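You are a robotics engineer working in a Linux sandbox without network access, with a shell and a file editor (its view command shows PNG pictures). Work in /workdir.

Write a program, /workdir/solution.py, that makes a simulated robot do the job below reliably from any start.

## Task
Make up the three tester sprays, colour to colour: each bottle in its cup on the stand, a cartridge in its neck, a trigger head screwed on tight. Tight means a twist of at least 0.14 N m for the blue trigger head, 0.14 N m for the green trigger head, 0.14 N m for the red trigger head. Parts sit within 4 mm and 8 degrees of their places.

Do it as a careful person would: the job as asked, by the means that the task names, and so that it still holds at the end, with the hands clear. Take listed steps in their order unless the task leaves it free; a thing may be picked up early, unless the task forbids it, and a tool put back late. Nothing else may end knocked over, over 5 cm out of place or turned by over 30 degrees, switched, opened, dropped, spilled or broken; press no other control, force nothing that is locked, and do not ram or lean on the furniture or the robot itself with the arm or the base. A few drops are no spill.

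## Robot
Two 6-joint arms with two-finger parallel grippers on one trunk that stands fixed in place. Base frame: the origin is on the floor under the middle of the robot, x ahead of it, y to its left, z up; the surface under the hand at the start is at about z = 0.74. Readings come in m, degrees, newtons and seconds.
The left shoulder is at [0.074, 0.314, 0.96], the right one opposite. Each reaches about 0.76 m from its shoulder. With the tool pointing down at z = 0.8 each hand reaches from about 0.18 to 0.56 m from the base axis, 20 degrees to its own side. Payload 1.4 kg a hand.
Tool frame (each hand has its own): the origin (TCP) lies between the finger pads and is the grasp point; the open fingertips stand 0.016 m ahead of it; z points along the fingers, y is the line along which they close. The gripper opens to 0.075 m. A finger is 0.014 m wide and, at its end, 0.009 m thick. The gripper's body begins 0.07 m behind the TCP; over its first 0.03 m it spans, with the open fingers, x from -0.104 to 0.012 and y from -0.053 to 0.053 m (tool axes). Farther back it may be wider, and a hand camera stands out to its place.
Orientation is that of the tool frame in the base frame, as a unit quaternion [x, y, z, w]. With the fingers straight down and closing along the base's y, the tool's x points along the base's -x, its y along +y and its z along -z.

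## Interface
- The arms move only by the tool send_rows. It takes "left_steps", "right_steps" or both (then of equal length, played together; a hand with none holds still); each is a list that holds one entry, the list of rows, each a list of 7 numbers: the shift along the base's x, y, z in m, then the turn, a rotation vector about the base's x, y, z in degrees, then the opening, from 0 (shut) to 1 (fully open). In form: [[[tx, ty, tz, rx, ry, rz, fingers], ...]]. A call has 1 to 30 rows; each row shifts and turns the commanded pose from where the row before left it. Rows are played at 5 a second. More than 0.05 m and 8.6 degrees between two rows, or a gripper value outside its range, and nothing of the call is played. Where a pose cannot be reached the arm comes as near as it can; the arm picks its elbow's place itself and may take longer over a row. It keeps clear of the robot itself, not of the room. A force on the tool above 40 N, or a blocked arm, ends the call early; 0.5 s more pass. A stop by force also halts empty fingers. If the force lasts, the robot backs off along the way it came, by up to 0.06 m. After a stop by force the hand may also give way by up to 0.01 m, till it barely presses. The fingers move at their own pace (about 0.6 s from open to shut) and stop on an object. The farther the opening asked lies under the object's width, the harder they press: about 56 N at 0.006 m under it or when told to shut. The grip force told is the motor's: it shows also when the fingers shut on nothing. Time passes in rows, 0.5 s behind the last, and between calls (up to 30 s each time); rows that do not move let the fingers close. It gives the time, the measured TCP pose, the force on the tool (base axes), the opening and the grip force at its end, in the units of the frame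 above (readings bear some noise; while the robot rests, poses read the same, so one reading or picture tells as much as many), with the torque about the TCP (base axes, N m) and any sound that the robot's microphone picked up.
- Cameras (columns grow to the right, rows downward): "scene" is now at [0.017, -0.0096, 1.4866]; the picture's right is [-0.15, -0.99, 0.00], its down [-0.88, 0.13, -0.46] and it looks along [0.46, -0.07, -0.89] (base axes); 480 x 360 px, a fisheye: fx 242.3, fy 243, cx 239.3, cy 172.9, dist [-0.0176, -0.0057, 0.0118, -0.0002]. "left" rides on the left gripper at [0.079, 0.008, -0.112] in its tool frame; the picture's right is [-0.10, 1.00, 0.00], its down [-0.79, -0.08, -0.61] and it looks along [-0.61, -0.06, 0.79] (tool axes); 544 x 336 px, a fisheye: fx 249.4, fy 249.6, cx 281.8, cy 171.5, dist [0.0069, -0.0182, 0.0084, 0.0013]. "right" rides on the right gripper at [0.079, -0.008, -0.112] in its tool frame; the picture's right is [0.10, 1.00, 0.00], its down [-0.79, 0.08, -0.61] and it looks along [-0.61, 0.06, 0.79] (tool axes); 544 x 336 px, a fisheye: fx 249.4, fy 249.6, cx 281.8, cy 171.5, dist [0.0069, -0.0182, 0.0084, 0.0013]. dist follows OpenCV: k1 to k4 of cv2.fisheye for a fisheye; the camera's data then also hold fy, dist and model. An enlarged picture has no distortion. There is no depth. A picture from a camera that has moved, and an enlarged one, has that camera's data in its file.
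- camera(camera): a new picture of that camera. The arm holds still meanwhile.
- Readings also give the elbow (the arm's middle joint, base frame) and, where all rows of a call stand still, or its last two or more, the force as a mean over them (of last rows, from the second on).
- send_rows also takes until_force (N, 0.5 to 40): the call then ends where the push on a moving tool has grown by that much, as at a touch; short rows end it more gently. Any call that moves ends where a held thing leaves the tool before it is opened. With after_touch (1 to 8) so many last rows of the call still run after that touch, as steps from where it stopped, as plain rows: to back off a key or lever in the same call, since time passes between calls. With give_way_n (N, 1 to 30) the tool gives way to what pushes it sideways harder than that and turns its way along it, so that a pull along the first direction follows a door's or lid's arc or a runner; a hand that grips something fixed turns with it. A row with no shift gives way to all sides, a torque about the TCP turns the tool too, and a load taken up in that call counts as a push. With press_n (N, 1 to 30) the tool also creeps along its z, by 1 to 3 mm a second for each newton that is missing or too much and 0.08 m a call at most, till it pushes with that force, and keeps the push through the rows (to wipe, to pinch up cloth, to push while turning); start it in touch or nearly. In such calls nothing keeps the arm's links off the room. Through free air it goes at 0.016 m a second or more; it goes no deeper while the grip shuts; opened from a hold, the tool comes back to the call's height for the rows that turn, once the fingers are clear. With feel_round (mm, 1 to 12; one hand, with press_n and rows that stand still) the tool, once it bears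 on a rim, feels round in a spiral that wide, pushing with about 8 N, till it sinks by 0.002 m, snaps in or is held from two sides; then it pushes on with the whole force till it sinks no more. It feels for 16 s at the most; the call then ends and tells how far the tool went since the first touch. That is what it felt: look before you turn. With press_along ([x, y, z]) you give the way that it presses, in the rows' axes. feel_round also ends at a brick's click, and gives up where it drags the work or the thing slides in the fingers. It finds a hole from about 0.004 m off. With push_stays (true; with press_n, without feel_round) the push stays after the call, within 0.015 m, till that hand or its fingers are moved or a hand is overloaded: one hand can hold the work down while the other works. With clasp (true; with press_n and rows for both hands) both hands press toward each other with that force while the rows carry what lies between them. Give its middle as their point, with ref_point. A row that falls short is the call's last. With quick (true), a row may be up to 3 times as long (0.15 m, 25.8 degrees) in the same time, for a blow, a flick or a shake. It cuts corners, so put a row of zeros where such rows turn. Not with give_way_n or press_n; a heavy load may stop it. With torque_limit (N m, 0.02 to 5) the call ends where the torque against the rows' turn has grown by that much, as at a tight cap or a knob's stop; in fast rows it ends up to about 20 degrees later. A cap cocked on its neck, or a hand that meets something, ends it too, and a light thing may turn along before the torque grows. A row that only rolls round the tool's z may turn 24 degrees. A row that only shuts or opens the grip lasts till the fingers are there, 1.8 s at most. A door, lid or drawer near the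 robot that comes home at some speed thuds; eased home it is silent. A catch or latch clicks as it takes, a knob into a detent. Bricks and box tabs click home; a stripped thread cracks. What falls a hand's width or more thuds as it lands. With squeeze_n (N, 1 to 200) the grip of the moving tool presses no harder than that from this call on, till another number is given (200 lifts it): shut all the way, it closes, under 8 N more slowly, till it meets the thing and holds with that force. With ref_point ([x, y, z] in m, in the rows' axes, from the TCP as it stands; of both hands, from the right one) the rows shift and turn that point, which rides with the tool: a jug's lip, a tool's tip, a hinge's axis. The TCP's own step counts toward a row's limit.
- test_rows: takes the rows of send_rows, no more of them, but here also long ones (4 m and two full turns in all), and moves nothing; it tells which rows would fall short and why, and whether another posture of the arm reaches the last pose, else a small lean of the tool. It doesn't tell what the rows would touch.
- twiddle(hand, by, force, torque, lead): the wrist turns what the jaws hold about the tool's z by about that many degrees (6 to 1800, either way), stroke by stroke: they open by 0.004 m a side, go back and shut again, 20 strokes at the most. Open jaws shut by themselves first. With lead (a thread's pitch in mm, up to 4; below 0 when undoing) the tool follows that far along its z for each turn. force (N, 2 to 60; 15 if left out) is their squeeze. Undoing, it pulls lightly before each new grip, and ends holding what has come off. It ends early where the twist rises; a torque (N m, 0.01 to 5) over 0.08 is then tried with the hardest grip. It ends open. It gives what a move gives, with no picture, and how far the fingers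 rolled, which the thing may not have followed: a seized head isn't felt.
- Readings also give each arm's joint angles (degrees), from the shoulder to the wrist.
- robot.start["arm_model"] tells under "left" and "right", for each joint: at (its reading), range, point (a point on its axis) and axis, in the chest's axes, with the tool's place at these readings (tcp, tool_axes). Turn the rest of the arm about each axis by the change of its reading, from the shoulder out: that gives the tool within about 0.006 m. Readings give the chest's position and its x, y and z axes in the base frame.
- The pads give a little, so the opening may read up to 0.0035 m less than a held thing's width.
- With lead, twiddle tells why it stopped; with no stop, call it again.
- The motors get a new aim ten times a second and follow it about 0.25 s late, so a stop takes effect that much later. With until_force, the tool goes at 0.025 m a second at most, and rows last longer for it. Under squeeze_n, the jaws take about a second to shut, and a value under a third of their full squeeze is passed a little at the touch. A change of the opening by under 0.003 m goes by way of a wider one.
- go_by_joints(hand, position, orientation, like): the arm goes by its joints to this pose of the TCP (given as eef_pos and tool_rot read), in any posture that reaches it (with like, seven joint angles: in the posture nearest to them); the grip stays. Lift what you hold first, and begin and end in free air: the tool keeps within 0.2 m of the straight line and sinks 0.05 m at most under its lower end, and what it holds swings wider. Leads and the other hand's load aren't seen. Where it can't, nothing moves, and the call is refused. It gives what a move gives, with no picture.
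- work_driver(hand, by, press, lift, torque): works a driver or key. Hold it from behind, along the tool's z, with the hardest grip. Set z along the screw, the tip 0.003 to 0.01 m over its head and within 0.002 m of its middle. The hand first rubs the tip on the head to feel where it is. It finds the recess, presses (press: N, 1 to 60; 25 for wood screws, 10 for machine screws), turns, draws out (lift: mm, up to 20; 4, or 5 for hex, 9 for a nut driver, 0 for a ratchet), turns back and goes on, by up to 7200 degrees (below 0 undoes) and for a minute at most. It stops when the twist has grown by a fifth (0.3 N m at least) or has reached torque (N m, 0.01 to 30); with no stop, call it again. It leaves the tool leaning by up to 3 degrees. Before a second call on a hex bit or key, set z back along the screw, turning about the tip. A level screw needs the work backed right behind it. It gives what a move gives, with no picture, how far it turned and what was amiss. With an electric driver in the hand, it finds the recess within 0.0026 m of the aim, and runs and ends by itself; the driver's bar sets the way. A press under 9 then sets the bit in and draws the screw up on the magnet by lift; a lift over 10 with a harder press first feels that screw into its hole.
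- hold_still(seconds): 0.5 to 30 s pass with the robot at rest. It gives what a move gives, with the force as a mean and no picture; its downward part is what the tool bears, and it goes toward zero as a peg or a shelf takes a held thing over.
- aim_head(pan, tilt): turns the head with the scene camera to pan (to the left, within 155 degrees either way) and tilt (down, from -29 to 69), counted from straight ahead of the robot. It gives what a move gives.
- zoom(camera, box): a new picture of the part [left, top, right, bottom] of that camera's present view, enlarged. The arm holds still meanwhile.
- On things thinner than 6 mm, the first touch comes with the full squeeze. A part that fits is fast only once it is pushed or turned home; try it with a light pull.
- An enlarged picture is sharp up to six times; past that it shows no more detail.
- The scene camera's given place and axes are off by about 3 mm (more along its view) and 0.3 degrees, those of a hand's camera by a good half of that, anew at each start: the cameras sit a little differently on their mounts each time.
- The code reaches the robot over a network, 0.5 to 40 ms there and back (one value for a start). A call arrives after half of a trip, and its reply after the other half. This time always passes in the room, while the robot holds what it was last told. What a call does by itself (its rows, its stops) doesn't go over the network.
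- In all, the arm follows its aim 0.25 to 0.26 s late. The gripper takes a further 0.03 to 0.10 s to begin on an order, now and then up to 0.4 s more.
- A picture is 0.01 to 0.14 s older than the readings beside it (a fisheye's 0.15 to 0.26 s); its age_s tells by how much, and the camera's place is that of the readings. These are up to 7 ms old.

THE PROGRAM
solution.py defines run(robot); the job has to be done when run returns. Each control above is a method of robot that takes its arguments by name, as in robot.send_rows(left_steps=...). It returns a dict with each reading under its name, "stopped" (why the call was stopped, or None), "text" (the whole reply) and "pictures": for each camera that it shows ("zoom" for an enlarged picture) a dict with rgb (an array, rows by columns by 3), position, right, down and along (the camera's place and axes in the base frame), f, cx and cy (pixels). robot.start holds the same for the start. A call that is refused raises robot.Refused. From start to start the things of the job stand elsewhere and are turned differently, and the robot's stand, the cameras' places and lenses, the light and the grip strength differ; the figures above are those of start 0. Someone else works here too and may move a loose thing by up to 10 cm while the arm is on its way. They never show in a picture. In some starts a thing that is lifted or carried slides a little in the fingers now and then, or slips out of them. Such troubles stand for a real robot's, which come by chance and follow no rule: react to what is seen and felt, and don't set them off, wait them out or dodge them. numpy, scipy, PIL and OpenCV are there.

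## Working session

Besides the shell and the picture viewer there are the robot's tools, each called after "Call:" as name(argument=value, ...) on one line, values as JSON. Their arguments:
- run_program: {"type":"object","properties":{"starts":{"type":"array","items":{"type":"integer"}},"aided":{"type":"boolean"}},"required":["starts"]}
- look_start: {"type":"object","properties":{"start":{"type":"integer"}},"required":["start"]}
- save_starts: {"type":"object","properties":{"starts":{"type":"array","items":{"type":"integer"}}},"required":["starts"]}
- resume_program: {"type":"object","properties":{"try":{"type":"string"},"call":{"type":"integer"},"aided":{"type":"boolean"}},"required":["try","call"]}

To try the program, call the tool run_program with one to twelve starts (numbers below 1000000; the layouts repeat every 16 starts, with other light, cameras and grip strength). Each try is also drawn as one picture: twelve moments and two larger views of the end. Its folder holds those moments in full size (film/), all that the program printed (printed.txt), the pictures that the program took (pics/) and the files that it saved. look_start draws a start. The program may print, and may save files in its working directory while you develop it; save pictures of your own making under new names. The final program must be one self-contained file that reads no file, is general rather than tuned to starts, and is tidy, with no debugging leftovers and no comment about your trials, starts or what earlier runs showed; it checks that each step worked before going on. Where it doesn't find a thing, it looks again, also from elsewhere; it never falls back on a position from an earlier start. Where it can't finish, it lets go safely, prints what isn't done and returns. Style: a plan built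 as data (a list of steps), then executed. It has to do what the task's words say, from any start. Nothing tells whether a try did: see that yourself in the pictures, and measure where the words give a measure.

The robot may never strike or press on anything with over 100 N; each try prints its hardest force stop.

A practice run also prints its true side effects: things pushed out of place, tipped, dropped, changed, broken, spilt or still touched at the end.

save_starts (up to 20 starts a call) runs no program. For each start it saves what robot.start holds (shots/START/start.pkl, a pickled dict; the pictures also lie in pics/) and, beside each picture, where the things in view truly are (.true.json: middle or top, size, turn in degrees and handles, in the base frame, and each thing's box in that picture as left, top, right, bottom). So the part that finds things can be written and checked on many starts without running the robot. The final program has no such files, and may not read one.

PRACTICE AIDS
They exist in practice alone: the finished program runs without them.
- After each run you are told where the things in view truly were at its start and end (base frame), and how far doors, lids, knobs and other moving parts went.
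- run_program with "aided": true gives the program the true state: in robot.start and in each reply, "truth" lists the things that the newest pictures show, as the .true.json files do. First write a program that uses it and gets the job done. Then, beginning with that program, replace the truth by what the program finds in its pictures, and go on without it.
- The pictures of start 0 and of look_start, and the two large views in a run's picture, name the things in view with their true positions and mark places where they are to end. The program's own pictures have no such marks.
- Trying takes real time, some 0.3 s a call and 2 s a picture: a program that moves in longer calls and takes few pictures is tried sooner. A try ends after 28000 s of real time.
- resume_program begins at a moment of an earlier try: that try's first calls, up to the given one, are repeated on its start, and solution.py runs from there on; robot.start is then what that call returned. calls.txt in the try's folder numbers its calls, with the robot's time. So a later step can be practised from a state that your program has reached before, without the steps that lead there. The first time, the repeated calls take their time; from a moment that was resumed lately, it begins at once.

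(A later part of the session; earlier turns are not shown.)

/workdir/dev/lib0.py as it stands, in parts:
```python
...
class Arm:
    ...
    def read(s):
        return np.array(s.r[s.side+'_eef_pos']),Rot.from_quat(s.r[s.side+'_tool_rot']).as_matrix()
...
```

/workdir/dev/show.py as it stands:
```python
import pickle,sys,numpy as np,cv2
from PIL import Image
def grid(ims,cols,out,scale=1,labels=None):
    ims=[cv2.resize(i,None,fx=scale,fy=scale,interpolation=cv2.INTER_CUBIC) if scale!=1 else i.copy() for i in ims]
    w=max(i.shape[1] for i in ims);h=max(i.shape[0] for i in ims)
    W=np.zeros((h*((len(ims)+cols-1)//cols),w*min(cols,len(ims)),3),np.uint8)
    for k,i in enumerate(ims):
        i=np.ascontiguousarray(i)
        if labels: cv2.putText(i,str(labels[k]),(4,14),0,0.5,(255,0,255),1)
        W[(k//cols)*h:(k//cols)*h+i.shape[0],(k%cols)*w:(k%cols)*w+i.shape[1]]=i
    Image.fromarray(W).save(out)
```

View /tmp/a.png

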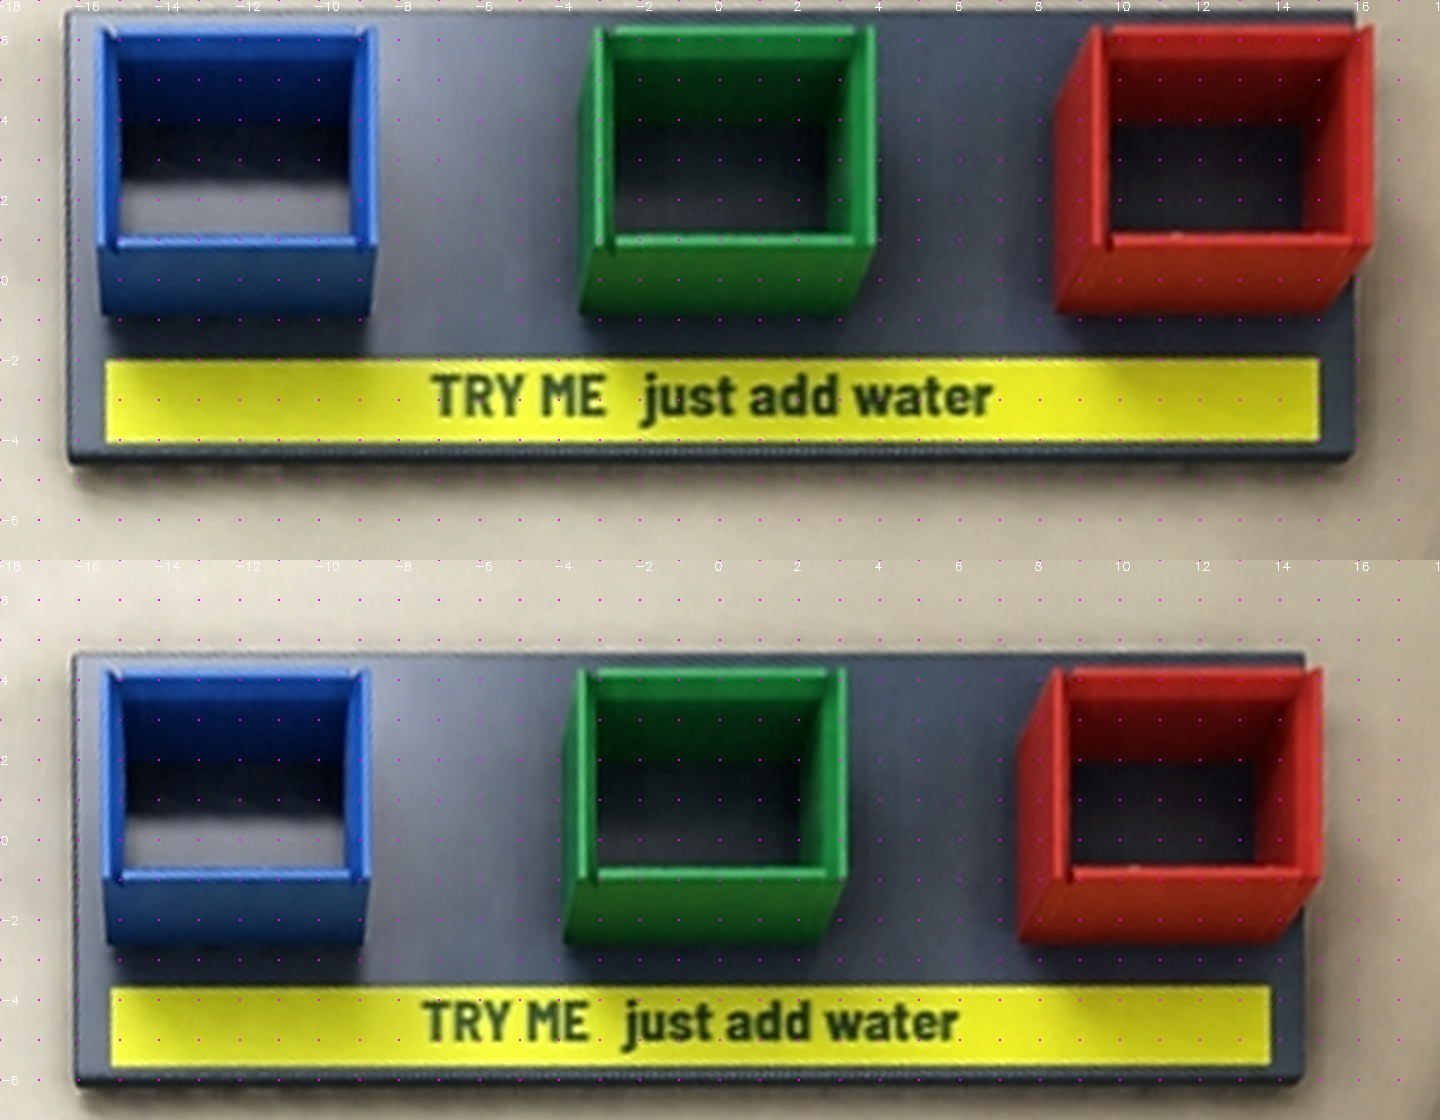

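View /tmp/b.png

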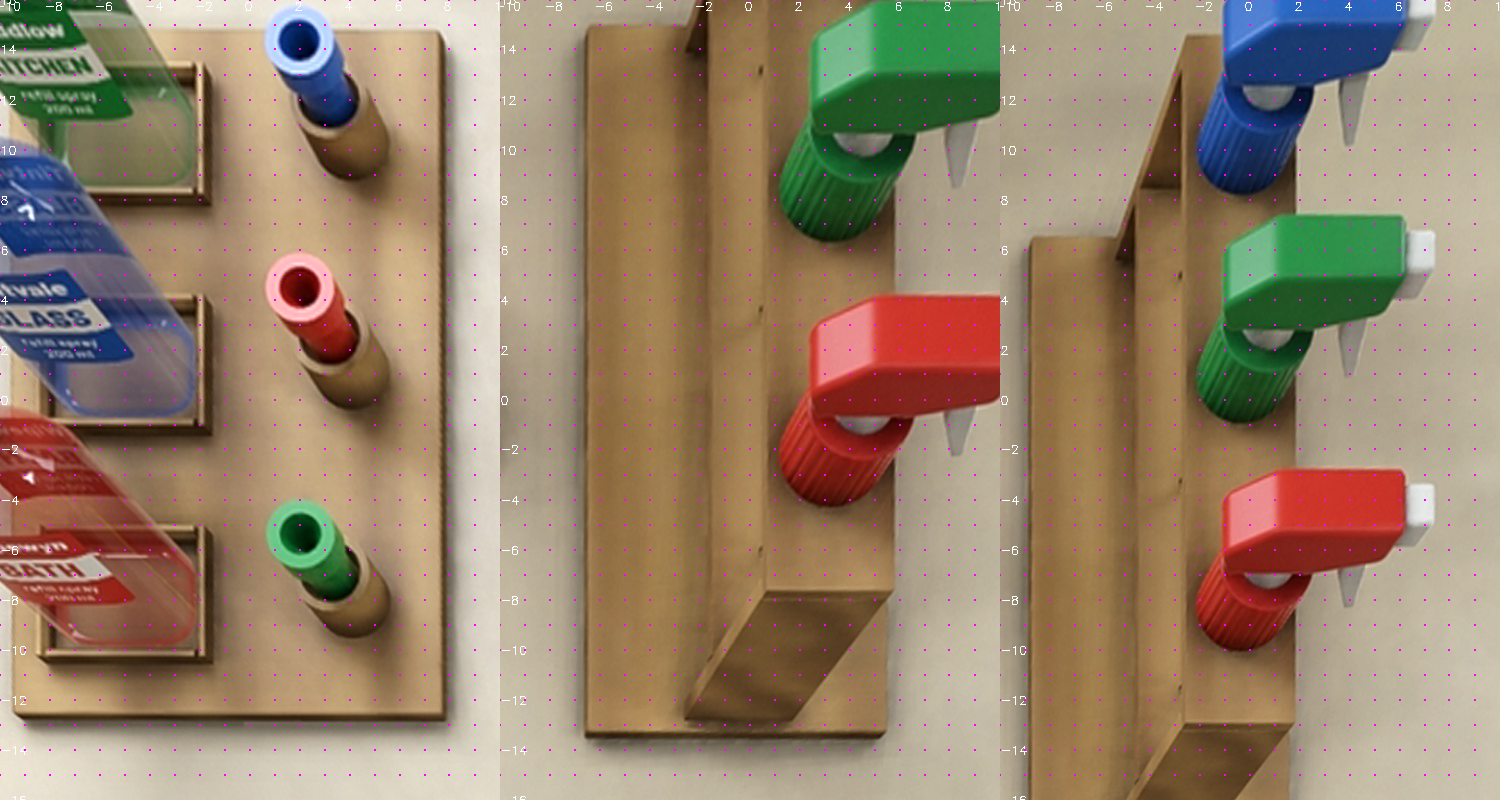

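```bash
cd /workdir/dev; cat > p_geom.py <<'E'
import cv2
import numpy as np
from scipy.optimize import least_squares
from scipy.spatial import ConvexHull
from scipy.spatial.transform import Rotation

# ---------------------------------------------------------------- poses

MM = 0.001
DEG = np.pi / 180
UP = np.array([0.0, 0.0, 1.0])


def unit(v):
    return v / np.maximum(np.linalg.norm(v, axis=-1, keepdims=True), 1e-12)


def rot(vector):
    return Rotation.from_rotvec(vector).as_matrix()


def rot_z(degrees):
    return rot(UP * degrees * DEG)


def rotvec(matrix):
    return Rotation.from_matrix(matrix).as_rotvec()


def wrap(degrees, period=360.0):
    return (degrees + period / 2) % period - period / 2


class Pose:
    """A rigid placement: rotation matrix R and position p."""

    def __init__(self, R=None, p=(0, 0, 0)):
        self.R = np.eye(3) if R is None else np.array(R, float)
        self.p = np.array(p, float)

    def __matmul__(self, other):
        return Pose(self.R @ other.R, self.R @ other.p + self.p)

    def inv(self):
        return Pose(self.R.T, -self.R.T @ self.p)

    def apply(self, points):
        return np.asarray(points, float) @ self.R.T + self.p

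    def moved(self, step):
        """Shifted by step[:3] and turned about its own origin by step[3:], in base axes."""
        step = np.asarray(step, float)
        return Pose(rot(step[3:]) @ self.R if len(step) > 3 else self.R, self.p + step[:3])

    def minus(self, other):
        return np.r_[self.p - other.p, rotvec(self.R @ other.R.T)]

    def turned(self, degrees, about):
        """Turned about the vertical through the point `about`."""
        return Pose(rot_z(degrees) @ self.R, rot_z(degrees) @ (self.p - about) + about)

    @property
    def yaw(self):
        return np.arctan2(self.R[1, 0] - self.R[0, 1], self.R[0, 0] + self.R[1, 1]) / DEG

    @property
    def lean(self):
        return np.arccos(np.clip(self.R[2, 2], -1, 1)) / DEG


def upright(p, yaw=0.0):
    return Pose(rot_z(yaw), p)


def tool_axes(heading, tilt):
    """Fingers leaning `tilt` degrees from straight down toward `heading`, closing level."""
    return rot_z(heading) @ rot([0, (180 - tilt) * DEG, 0])


E
cat > p_vision.py <<'E'
# ---------------------------------------------------------------- fitting shapes to pictures

class Solid:
    """A convex solid of one colour, from its corners in mm."""

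    def __init__(self, corners, colour, traced=True, opaque=True):
        self.corners = np.asarray(corners, float) * MM
        self.colour, self.traced, self.opaque = colour, traced, opaque
        hull = ConvexHull(self.corners)
        _, first, face = np.unique(hull.equations.round(6) + 0.0, axis=0, return_index=True, return_inverse=True)
        self.planes, face = hull.equations[first], face.ravel()
        self.edges = np.array([
            (*np.delete(hull.simplices[a], k), face[a], face[b])
            for a in range(len(face)) for k, b in enumerate(hull.neighbors[a]) if a < b and face[a] != face[b]])
        self.centre = (self.corners.min(0) + self.corners.max(0)) / 2
        self.radius = np.linalg.norm(self.corners - self.centre, axis=1).max()

    def outline(self, eye):
        """Edges between faces that look toward the eye and faces that look away."""
        front = self.planes[:, :3] @ eye + self.planes[:, 3] > 0
        return self.edges[front[self.edges[:, 2]] != front[self.edges[:, 3]], :2]

    def depth(self, eye, rays):
        """Distance along each unit ray to the solid, inf where it misses."""
        depth = np.full(len(rays), np.inf)
        to_centre = self.centre - eye
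        near = to_centre @ to_centre - np.maximum(rays @ to_centre, 0) ** 2 < self.radius ** 2
        if near.any():
            slope = rays[near] @ self.planes[:, :3].T
            t = -(self.planes[:, :3] @ eye + self.planes[:, 3]) / np.where(np.abs(slope) < 1e-12, 1e-12, slope)
            enter = np.where(slope < 0, t, -np.inf).max(1)
            leave = np.where(slope >= 0, t, np.inf).min(1)
            depth[near] = np.where((enter < leave) & (enter > 0), enter, np.inf)
        return depth


class Body:
    """Solids that move together. `anchor` is the Body or Rig they ride on, if any."""

    def __init__(self, name, solids, pose=None, anchor=None):
        self.name, self.solids, self.local, self.anchor = name, solids, pose, anchor

    @property
    def pose(self):
        return self.local if self.anchor is None else self.anchor.pose @ self.local

    @pose.setter
    def pose(self, pose):
        self.local = pose if self.anchor is None else self.anchor.pose.inv() @ pose

    def ride_on(self, anchor):
        pose, self.anchor = self.pose, anchor
        self.pose = pose

    def rides_on(self, other):
        return self is other or (self.anchor is not None and self.anchor.rides_on(other))


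class View:
    """One picture. `eye` is a Body whose pose is the camera's (x right, y down, z along)."""

    def __init__(self, picture, eye, white=None):
        self.eye = eye
        self.f = np.array([picture['f'], picture.get('fy', picture['f'])])
        self.centre = np.array([picture['cx'], picture['cy']]) + PIXEL_CENTRE
        self.dist = picture.get('dist')
        rgb = picture['rgb'].astype(np.float32)
        self.size = np.array(rgb.shape[1::-1])
        self.white = self.counter_colour(rgb) if white is None else white
        self.rgb = rgb * (np.float32(RGB['counter']) / self.white)
        self.blurs = {}

    @staticmethod
    def counter_colour(rgb):
        """The colour of counter and wall, which fill most of any whole picture."""
        pixels = rgb[::4, ::4].reshape(-1, 3)
        pixels = pixels[pixels.min(1) > 0.55 * pixels.max(1)]
        light = pixels.sum(1)
        return np.median(pixels[light >= 0.7 * np.percentile(light, 75)], axis=0)

    def blurred(self, sigma):
        if sigma not in self.blurs:
            self.blurs[sigma] = cv2.GaussianBlur(self.rgb, (0, 0), sigma)
        return self.blurs[sigma]

    def pixels_of(self, seen):
        """Pixels of points given in the camera's frame."""
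        r = np.maximum(np.hypot(seen[..., 0], seen[..., 1]), 1e-9)
        angle = np.arctan2(r, seen[..., 2])
        if self.dist is None:
            radius = np.tan(np.minimum(angle, 1.5))
        else:
            a2, k = np.minimum(angle, 1.4) ** 2, self.dist
            radius = angle * (1 + a2 * (k[0] + a2 * (k[1] + a2 * (k[2] + a2 * k[3]))))
        return self.centre + self.f * seen[..., :2] * (radius / r)[..., None]

    def project(self, points):
        return self.pixels_of(self.eye.pose.inv().apply(points))

    def inside(self, uv, margin=3):
        ok = np.all((uv > margin) & (uv < self.size - 1 - margin), axis=-1)
        if self.dist is not None:
            ok &= np.linalg.norm((uv - self.centre) / self.f, axis=-1) < LENS_RIM
        return ok

    def sample(self, uv, sigma):
        flat = uv.reshape(-1, uv.shape[-2], 2).astype(np.float32)
        colours = cv2.remap(self.blurred(sigma), flat[..., 0], flat[..., 1], cv2.INTER_LINEAR,
                            borderMode=cv2.BORDER_REPLICATE)
        return colours.reshape(*uv.shape[:-1], 3)


def cast(bodies, eye, rays):
    """Depth and colour name of the first solid on each ray; clear solids are told apart."""
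    depth, colour = np.full(len(rays), np.inf), np.full(len(rays), 'counter', object)
    veil = np.full(len(rays), np.inf)
    for body in bodies:
        pose = body.pose
        local_eye, local_rays = pose.inv().apply(eye), rays @ pose.R
        for solid in body.solids:
            d = solid.depth(local_eye, local_rays)
            if solid.opaque:
                colour[d < depth] = solid.colour
                depth = np.minimum(depth, d)
            else:
                veil = np.minimum(veil, d)
    return depth, colour, veil


class Trace:
    """Points along the visible outlines of bodies in one view, with the colour step expected at each."""

    def __init__(self, view, bodies, scene, spacing=5.0):
        self.view, self.bodies = view, bodies
        eye = view.eye.pose.p
        parts = [(index, solid, *self.outline_points(solid, body.pose, spacing))
                 for index, body in enumerate(bodies) for solid in body.solids if solid.traced]
        count = [len(part[2]) for part in parts]
        owner = np.repeat([part[0] for part in parts], count)
        colour = np.repeat(np.array([part[1].colour for part in parts], object), count)
        clear = np.repeat([not part[1].opaque for part in parts], count)
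        local, point, along, out, tag = (np.concatenate([part[k] for part in parts]) for k in (2, 3, 4, 5, 6))
        sid = np.repeat([bodies[part[0]].solids.index(part[1]) for part in parts], count)  # DEV
        keep = view.inside(view.project(point))
        owner, colour, clear, local, point, along, out, tag, sid = (
            a[keep] for a in (owner, colour, clear, local, point, along, out, tag, sid))
        distance = np.linalg.norm(point - eye, axis=1)
        nudge = out * np.clip(2.0 * distance / view.f[0], 0.4 * MM, 2 * MM)[:, None]
        depth, seen, veil = cast(scene, eye, unit(np.concatenate([point - 0.5 * nudge, point + nudge]) - eye))
        n = len(point)
        hidden = np.minimum(depth, veil)
        keep = (hidden[n:] > distance - 4 * MM) & (seen[n:] != colour) & (seen[n:] != 'robot')
        keep &= np.where(clear, (depth[:n] > distance - 4 * MM) & (veil[n:] > depth[n:] - 1e-9),
                         (seen[:n] == colour) & (veil[:n] > distance - 4 * MM))
        self.owner, self.local, self.distance = owner[keep], local[keep], distance[keep]
        self.colour, self.tag, self.sid = colour[keep], tag[keep], sid[keep]
        step = [np.subtract(RGB[a], RGB[b]) for a, b in zip(colour[keep], seen[n:][keep])]
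        self.step = unit(np.reshape(step, (-1, 3)))
        point, along, out = point[keep], along[keep], out[keep]
        uv = view.project(point)
        tangent = unit(view.project(point + along * 1e-4) - uv)
        self.normal = tangent[:, ::-1] * [1, -1]
        self.normal *= np.sign(np.sum(self.normal * (view.project(point + out * 1e-4) - uv), 1))[:, None]

    def outline_points(self, solid, pose, spacing):
        eye = pose.inv().apply(self.view.eye.pose.p)
        ends = solid.outline(eye)
        a, b = solid.corners[ends[:, 0]], solid.corners[ends[:, 1]]
        gap = max(1.2 * MM, spacing * np.linalg.norm(solid.centre - eye) / self.view.f[0])
        length = np.linalg.norm(np.cross(b - a, unit(a - eye)), axis=1)
        marks = np.arange(gap / 2, length.sum(), gap)
        edge = np.searchsorted(np.cumsum(length), marks)
        share = (np.cumsum(length)[edge] - marks) / length[edge]
        local = a[edge] + (b - a)[edge] * share[:, None]
        along = unit(b - a)[edge]
        out = unit(np.cross(along, local - eye))
        out *= np.sign(np.sum(out * (local - solid.corners.mean(0)), 1))[:, None]
        return local, pose.apply(local), along @ pose.R.T, out @ pose.R.T, np.c_[ends[edge], share]

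    def points(self):
        points = np.zeros_like(self.local)
        for index, body in enumerate(self.bodies):
            points[self.owner == index] = body.pose.apply(self.local[self.owner == index])
        return points

    def strength(self, uv, sigma):
        """How clearly the expected colour step shows at pixels uv[point, k]."""
        across = self.normal[:, None] * max(sigma, 0.8)
        change = self.view.sample(uv - across, sigma) - self.view.sample(uv + across, sigma)
        size = np.linalg.norm(change, axis=-1)
        likeness = np.sum(change * self.step[:, None], -1) / (size + 1e-6)
        return size * np.clip(2 * likeness - 0.4, 0, 1) * self.view.inside(uv, 2)

    def match(self, reach):
        """Finds the nearest good edge across each point, within `reach` pixels."""
        offsets = np.arange(-np.ceil(reach) - 1, np.ceil(reach) + 1.1, 0.5)
        uv = self.view.project(self.points())
        strength = self.strength(uv[:, None] + self.normal[:, None] * offsets[:, None], 0.8)
        left, middle, right = strength[:, :-2], strength[:, 1:-1], strength[:, 2:]
        merit = np.sqrt(middle) * np.exp(-(offsets[1:-1] / reach) ** 2)
        merit[(middle < left) | (middle < right) | (middle < FAINTEST_EDGE)] = 0
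        rows, best = np.arange(len(uv)), merit.argmax(1)
        l, m, r = left[rows, best], middle[rows, best], right[rows, best]
        self.offset = offsets[1:-1][best] + 0.25 * (l - r) / np.minimum(l - 2 * m + r, -1e-6)
        self.found = merit[rows, best] > 0
        self.offset[~self.found] = 0
        self.target = np.sum(uv * self.normal, 1) + self.offset
        self.noise = np.hypot(0.35, 0.25 * MM * self.view.f[0] / self.distance)

    def linearise(self):
        """World points, their misses in pixels, and how the misses change as the points move."""
        points = self.points()
        across = np.sum(self.view.project(points + 1e-5 * np.eye(4)[:, None, 1:]) * self.normal, -1)
        return points, self.target - across[0], ((across[1:] - across[0]) / 1e-5).T

    def agreement(self, body=None):
        """The share of (one body's) points that lie on a found edge, and the number of points."""
        chosen = np.array([body is None or b is body for b in self.bodies])[self.owner]
        close = self.found & (np.abs(self.linearise()[1]) < 0.5 + 2 * self.noise)
        return (close[chosen].mean() if chosen.any() else 0.0), int(chosen.sum())


def fit(views, bodies, scene, free, reaches=(8, 5, 3, 2)):
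    """Moves the things in `free` ({Body: six standard deviations}) till outlines and pictures agree.

    Returns the traces, and each free thing's remaining standard deviations.
    """
    start = {thing: thing.pose for thing in free}
    prior = 1 / np.concatenate(list(free.values())) ** 2
    for reach in reaches:
        traces = [trace for trace in (Trace(view, bodies, scene) for view in views) if len(trace.local)]
        for trace in traces:
            trace.match(reach * max(1.0, (trace.view.f[0] / 250) ** 0.5))
        for tolerance in (reach, reach / 2, reach / 4, reach / 4):
            normal = np.diag(prior)
            pull = prior * np.concatenate([start[thing].minus(thing.pose) for thing in free])
            for trace in traces:
                points, miss, slope = trace.linearise()
                columns = []
                for thing in free:
                    sign = np.array([body.rides_on(thing) for body in bodies], float)[trace.owner]
                    sign -= trace.view.eye.rides_on(thing)
                    columns.append(sign[:, None] * np.c_[slope, np.cross(points - thing.pose.p, slope)])
                jacobian = np.hstack(columns)
                scale = trace.noise * max(1.5, 2 * tolerance)
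                weight = trace.found / (1 + (miss / scale) ** 2) ** 2 / trace.noise ** 2 / EDGE_REDUNDANCY
                normal += jacobian.T @ (jacobian * weight[:, None])
                pull += jacobian.T @ (miss * weight)
            for thing, step in zip(free, np.linalg.solve(normal, pull).reshape(-1, 6)):
                thing.pose = thing.pose.moved(step)
    spread = np.sqrt(np.diag(np.linalg.inv(normal))).reshape(-1, 6)
    return traces, dict(zip(free, spread))


def best_steps(trace, pivot, steps, sigma, sign=1):
    """Ranks trial steps (shift and turn about `pivot`) of the traced points by the edges they meet."""
    points, scores = trace.points() - pivot, []
    to_camera = trace.view.eye.pose.inv()
    for chunk in np.array_split(steps * sign, 1 + len(steps) * len(points) // 200000):
        turns = Rotation.from_rotvec(chunk[:, 3:]).as_matrix()
        moved = np.einsum('kij,nj->nki', turns, points) + pivot + chunk[:, :3]
        strength = trace.strength(trace.view.pixels_of(to_camera.apply(moved)), sigma)
        scores.append(np.mean(strength / (strength + 25), 0))
    scores = np.concatenate(scores)
    order = np.argsort(-scores)
    return steps[order], scores[order]


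def lattice(*ranges):
    """All steps of six numbers, each given as (half range, spacing) or 0."""
    axes = [np.arange(-round(r[0] / r[1]), round(r[0] / r[1]) + 1) * r[1] if r else [0.0] for r in ranges]
    return np.stack(np.meshgrid(*axes), -1).reshape(-1, 6)


E
cat > models_dev.py <<'E'
PIXEL_CENTRE=0.0
LENS_RIM=1.05
FAINTEST_EDGE=8.0
EDGE_REDUNDANCY=6.0
RGB = {'counter': (180,170,150),'wood':(140,105,65),'plate':(55,60,70),'yellow':(190,190,30),'red':(165,35,30),'green':(30,105,45),'blue':(35,70,150),'white':(190,188,182),'tube':(150,148,142),'robot':(40,40,40),
 'clear red':(160,105,90),'clear green':(115,130,95),'clear blue':(115,115,135)}
D=dict(pz=8,sx=151,sy0=-52,sy1=-31,cx=118,cy=6,cox=33.2,coy=26,cix=29,ciy=21.5,ctop=41,cth=1.5,px=160,py=55,
 bz=8,bx=85,by=135,botx=-38,cartx=50,fx=35,fy=27,fz=17,hr=15,hz=32,
 rz=8,rx=60,ry=140,shx=22,shy=137,shz=112,sht=5,lowz=60,postt=8,
 colr=18,colh=30,hw=11,hb=-25,hf=38,ht=67,hbz=40,hfz=46,hbt=52,htx=-5,hbx=-18,hbx2=12,hbb=46,tube=2,
 flr=12.5,flz=41,ctr=9.2,cth2=53)
def box(x,y,z): return [(a,b,c) for a in x for b in y for c in z]
def pm(a): return (-a,a)
def lathe(profile,at=(0,0),n=28):
    t=np.arange(n)*2*np.pi/n
    return np.concatenate([np.c_[at[0]+r*np.cos(t),at[1]+r*np.sin(t),np.full(n,z)] for r,z in profile])
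def shapes(D):
    d=type('d',(),D);S={}
    s=[(box(pm(d.px),pm(d.py),(0,d.pz)),'plate'),(box(pm(d.sx),(d.sy0,d.sy1),(d.pz,d.pz+.2)),'yellow')]
    for k,c in zip((-1,0,1),('blue','green','red')):
        for sg in (-1,1):
            pr=[(d.cix,d.pz),(d.cox,d.pz),(d.cox,d.ctop),(d.cox-d.cth,d.ctop),(d.cix,d.ctop-7)]
            s.append(([(k*d.cx+sg*x,d.cy+y,z) for x,z in pr for y in pm(d.coy)],c))
            pr=[(d.ciy,d.pz),(d.coy,d.pz),(d.coy,d.ctop),(d.coy-d.cth,d.ctop),(d.ciy,d.ctop-7)]
            s.append(([(k*d.cx+x,d.cy+sg*y,z) for y,z in pr for x in pm(d.cox)],c))
    S['stand']=s
    s=[(box(pm(d.bx),pm(d.by),(0,d.bz)),'wood')]
    for y in (-90,0,90): s.append((lathe([(d.hr,d.bz),(d.hr,d.hz)],(d.cartx,y)),'wood'))
    for y in (-90,0,90): s.append((box((d.botx-d.fx,d.botx+d.fx),(y-d.fy,y+d.fy),(d.bz,d.fz)),'wood'))
    S['board']=s
    s=[(box(pm(d.rx),pm(d.ry),(0,d.rz)),'wood'),(box(pm(d.shx),pm(d.shy),(d.shz-d.sht,d.shz)),'wood'),(box(pm(d.shx),pm(d.shy),(d.lowz-d.sht,d.lowz)),'wood')]
    for sg in (-1,1): s.append((box(pm(d.shx),(sg*d.shy,sg*(d.shy-d.postt)),(d.rz,d.shz)),'wood'))
    S['rack']=s
    for c in ('blue','green','red'):
        prof=[(d.hb,d.hbb),(d.hb,d.hbt),(d.htx,d.ht),(d.hf,d.ht),(d.hf,d.hfz),(d.hbx2,d.hbz),(d.hbx,d.hbz)]
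        S[c+' head']=[(lathe([(d.colr-.8,0),(d.colr,1),(d.colr,d.colh-1),(d.colr-.8,d.colh)]),c),([(x,y,z) for x,z in prof for y in pm(d.hw)],c),
            (lathe([(9,d.colh),(9,d.hbz)]),'white',False),(box((d.hf,47),pm(7),(49,63)),'white',False),([(x,y,z) for x,z in [(24,42),(33,42),(39,15),(36,15)] for y in pm(5)],'white',False),(lathe([(d.tube,-98),(d.tube,0)],n=12),'tube',False)]
        S[c+' cart']=[(lathe([(d.flr,d.flz),(d.flr,d.cth2)]),c),(lathe([(d.ctr,0),(d.ctr,d.flz)]),c)]
        def ring(hx,hy,r,z,n=7):
            return [((hx-r)*sx+r*np.cos(t)*sx,(hy-r)*sy+r*np.sin(t)*sy,z) for sx in (-1,1) for sy in (-1,1) for t in np.linspace(0,np.pi/2,n)]
        S[c+' bottle']=[(ring(27.5,20,13,0)+ring(27.5,20,13,98)+ring(15,15,14.9,118),'clear '+c,False,False),(lathe([(14,118),(14,136)]),'clear '+c,False,False)]
    return S
def finger(sg,gap):
    g=gap/2
    return [(x,sg*y,z) for x,y,z in [(9,g-2,19),(-9,g-2,19),(0,g+9,19),(15,g-2,-72),(15,g+34,-72),(-85,g-2,-72),(-85,g+34,-72)]]
def gripper(gap):
    return [Solid(finger(-1,gap),'robot',False),Solid(finger(1,gap),'robot',False),Solid(box((-106,22),pm(75),(-130,-66)),'robot',False)]
E
cat > ba0.py <<'E'
import pickle,sys,time
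exec(open('p_geom.py').read());exec(open('models_dev.py').read());exec(open('p_vision.py').read())
from show import grid
np.set_printoptions(precision=2,suppress=True,linewidth=200)
def campose(p): return Pose(np.c_[p['right'],p['down'],p['along']],p['position'])
def toolpose(r,side): return Pose(Rotation.from_quat(r[side+'_tool_rot']).as_matrix(),r[side+'_eef_pos'])
def draw(view,traces,scale=1,flip=False):
    im=cv2.resize(np.clip(view.rgb,0,255).astype(np.uint8),None,fx=scale,fy=scale,interpolation=cv2.INTER_CUBIC)
    for t in traces:
        if t.view is not view: continue
        uv=(view.project(t.points())+.5)*scale-.5
        ok=t.found&(np.abs(t.linearise()[1])<0.5+2*t.noise) if hasattr(t,'found') else np.ones(len(uv),bool)
        for (u,v),o in zip(uv,ok): cv2.circle(im,(int(u*8),int(v*8)),8,(0,255,255) if o else (255,0,255),-1,cv2.LINE_AA,3)
    return im[::-1,::-1] if flip else im
def build(D,B=None):
    S=shapes(D)
    if B is None: B={n:Body(n,None) for n in S}
    for n in S: B[n].solids=[Solid(*s) for s in S[n]]
    return B
def place(B,D):
    for c,y in zip(('red','green','blue'),(-90,0,90)): B[c+' head'].anchor=B['rack'];B[c+' head'].local=upright(np.array([0,y,D['shz']])*MM)
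    for c,y in zip(('green','red','blue'),(-90,0,90)): B[c+' cart'].anchor=B['board'];B[c+' cart'].local=upright(np.array([D['cartx'],y,D['bz']])*MM)
    for c,y in zip(('red','blue','green'),(-90,0,90)): B[c+' bottle'].anchor=B['board'];B[c+' bottle'].local=upright(np.array([D['botx'],y,D['bz']])*MM)
def sd(t,r): return np.r_[np.ones(3)*t*MM,np.ones(3)*r*DEG]
def load(run):
    L=pickle.load(open(f'../runs/{run}/log.pkl','rb'))
    G=[]
    for i,(tag,cam,bx,pic,_,last) in enumerate(L):
        if bx is None:
            eye=Body('eye',[],campose(pic));v=View(pic,eye)
            g=dict(i=i,cam=cam,eye=eye,views=[v],read=campose(pic),last=last,extra=[]);G.append(g)
            if cam!='scene': g['extra']=[Body('grip',gripper(last[cam+'_finger_gap']*1000),campose(pic).inv()@toolpose(last,cam),eye)]
        else: G[-1]['views'].append(View(pic,G[-1]['eye'],G[-1]['views'][0].white))
    return G
def localize(g,B,rng=7):
    bodies=[b for b in B.values() if any(s.traced for s in b.solids)];scene=list(B.values())+g['extra']
    eye=g['eye']
    t=Trace(g['views'][0],bodies,scene,9)
    st=lattice(0,0,0,(rng*DEG,.7*DEG),(rng*DEG,.7*DEG),(rng*DEG,1.4*DEG));st[:,3:]=st[:,3:]@eye.pose.R.T
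    st,sc=best_steps(t,eye.pose.p,st,2.5,-1)
    eye.pose=eye.pose.moved(st[0])
    tr,sp=fit(g['views'][:1],bodies,scene,{eye:sd(8,3)},(10,7,5,3,2))
    if len(g['views'])>1: tr,sp=fit(g['views'],bodies,scene,{eye:sd(8,3)},(4,3,2))
    g['traces']=tr
    return sc[0],tr[0].agreement(),sp[eye]
if __name__=='__main__':
    B=build(D);place(B,D)
    B['stand'].pose=upright([0.442,0.005,0.74],-72);B['board'].pose=upright([0.453,0.316,0.74],-90);B['rack'].pose=upright([0.457,-0.265,0.74],-95)
    G=load('005_start4')
    for g in G:
        t0=time.time();sc,ag,sp=localize(g,B,2 if g['cam']=='scene' else 7)
        e=g['eye'].pose.minus(g['read'])
        print(g['i'],g['cam'],round(sc,2),np.array(ag),e[:3]/MM,e[3:]/DEG,sp[:3]/MM,sp[3:]/DEG,round(time.time()-t0,1))
    grid([draw(g['views'][0],g['traces'],1,True) for g in G[1:]][::2],3,'/tmp/a.png')
    pickle.dump([g['eye'].pose for g in G],open('eyes.pkl','wb'))
E
python3 ba0.py
```

```text
0 scene 0.53 [  0.7 290. ] [-0.91  1.97 -3.97] [-0.52  0.42 -0.1 ] [0.56 0.59 0.39] [0.04 0.04 0.02] 1.3
7 left 0.56 [  0.73 399.  ] [ 2.74 -6.63  1.09] [-0.97  4.21  2.05] [0.44 0.36 0.44] [0.05 0.08 0.04] 1.3
9 left 0.56 [  0.81 282.  ] [ 1.66 -3.47 -0.82] [-1.11  4.    1.82] [1.21 0.67 0.83] [0.11 0.21 0.11] 0.7
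10 left 0.72 [ 0.96 57.  ] [ 3.83 -2.08  1.18] [-1.2   4.35  1.47] [2.35 1.21 1.57] [0.25 0.5  0.24] 0.2
11 left 0.69 [ 0.91 53.  ] [ 4.92 -1.93 -0.8 ] [0.73 3.57 1.89] [2.14 2.36 2.27] [0.41 0.39 0.43] 0.2
12 left 0.53 [  0.82 423.  ] [3.42 0.67 0.19] [0.98 3.94 2.53] [0.4  0.39 0.46] [0.09 0.12 0.06] 1.1
14 left 0.58 [  0.76 237.  ] [ 8.17  3.73 -4.08] [2.1  2.95 1.52] [0.51 0.39 0.46] [0.09 0.12 0.06] 0.8
16 left 0.53 [  0.73 594.  ] [ 3.    5.58 -1.21] [2.19 3.74 2.44] [0.53 0.33 0.6 ] [0.06 0.15 0.06] 1.0
17 left 0.48 [  0.62 496.  ] [5.49 1.37 5.6 ] [3.52 4.32 2.13] [0.36 0.3  0.33] [0.09 0.14 0.05] 1.0
19 left 0.47 [  0.69 470.  ] [ 4.75  9.47 -2.9 ] [2.7  3.68 2.13] [0.79 0.53 0.74] [0.12 0.16 0.1 ] 0.6
20 left 0.58 [  0.8 325. ] [ 2.84 10.29 -2.68] [3.59 3.4  2.59] [0.86 0.78 1.01] [0.23 0.12 0.14] 0.5
21 left 0.58 [  0.71 431.  ] [ 5.87  8.02 -5.56] [2.79 3.05 1.15] [0.61 0.42 0.57] [0.06 0.18 0.08] 0.6
22 left 0.46 [  0.81 427.  ] [ 0.92  8.53 -1.86] [3.32 4.43 2.17] [0.77 0.54 0.89] [0.12 0.15 0.08] 0.7
23 left 0.46 [  0.62 454.  ] [2.78 5.21 4.94] [5.3  3.5  1.69] [0.65 0.29 0.73] [0.1  0.2  0.08] 0.6
24 left 0.55 [  0.8 537. ] [6.25 2.6  1.59] [2.68 3.1  1.56] [0.81 0.55 0.58] [0.08 0.16 0.05] 0.8
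25 left 0.52 [  0.77 622.  ] [ 1.3   3.88 -1.84] [2.17 3.91 1.89] [0.49 0.34 0.59] [0.06 0.14 0.05] 0.9
26 right 0.57 [  0.79 362.  ] [-0.39  2.95  2.68] [ 0.79  2.58 -1.39] [0.75 0.51 0.81] [0.08 0.14 0.08] 0.6
27 right 0.6 [  0.76 468.  ] [-0.1   0.76  1.34] [ 0.66  2.47 -1.32] [0.23 0.2  0.26] [0.04 0.05 0.03] 0.9
29 right 0.58 [  0.71 382.  ] [ 0.8   2.39 -0.23] [ 0.94  2.73 -1.03] [0.38 0.54 0.55] [0.08 0.13 0.1 ] 0.5
30 right 0.72 [  0.74 158.  ] [-1.1   3.34  1.07] [ 1.24  2.74 -1.3 ] [0.49 0.83 0.65] [0.18 0.13 0.17] 0.3
31 right 0.63 [  0.84 304.  ] [-1.27  2.09  0.12] [ 0.2   3.24 -1.4 ] [0.2  0.23 0.24] [0.04 0.06 0.03] 0.8
33 right 0.64 [  0.73 232.  ] [ 1.62 -0.12 -3.  ] [-0.65  0.89 -0.94] [0.73 0.86 0.86] [0.24 0.15 0.18] 0.4
34 right 0.58 [  0.75 309.  ] [ 2.01 -0.   -2.13] [-0.62  0.82 -0.88] [0.99 0.98 0.68] [0.19 0.15 0.17] 0.4
35 right 0.6 [  0.71 385.  ] [ 0.25 -2.47 -0.89] [-0.16  1.25 -0.75] [0.34 0.4  0.28] [0.09 0.06 0.07] 0.8
37 right 0.64 [  0.78 589.  ] [-0.12 -1.25 -0.56] [-1.01  2.61 -2.03] [0.47 0.43 0.34] [0.06 0.12 0.06] 0.8
38 right 0.61 [  0.75 356.  ] [ 0.14 -4.3  -0.43] [-1.3   2.66 -1.71] [0.87 0.56 0.71] [0.1  0.2  0.09] 0.5
39 right 0.72 [  0.66 123.  ] [ 3.14 -7.01 -3.06] [-1.37  2.54 -1.1 ] [2.01 1.57 2.12] [0.29 0.26 0.28] 0.3
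40 right 0.63 [  0.77 362.  ] [ 2.26 -1.2  -2.35] [-1.04  2.14 -0.99] [0.64 0.52 0.63] [0.07 0.19 0.07] 0.5
41 right 0.56 [  0.86 304.  ] [-0.27 -5.23 -1.18] [-1.68  3.3  -1.42] [0.9  0.69 0.94] [0.15 0.2  0.09] 0.5
42 right 0.63 [  0.76 513.  ] [-1.42  0.02 -0.75] [-0.76  2.51 -0.96] [0.56 0.47 0.43] [0.06 0.13 0.07] 0.7
```

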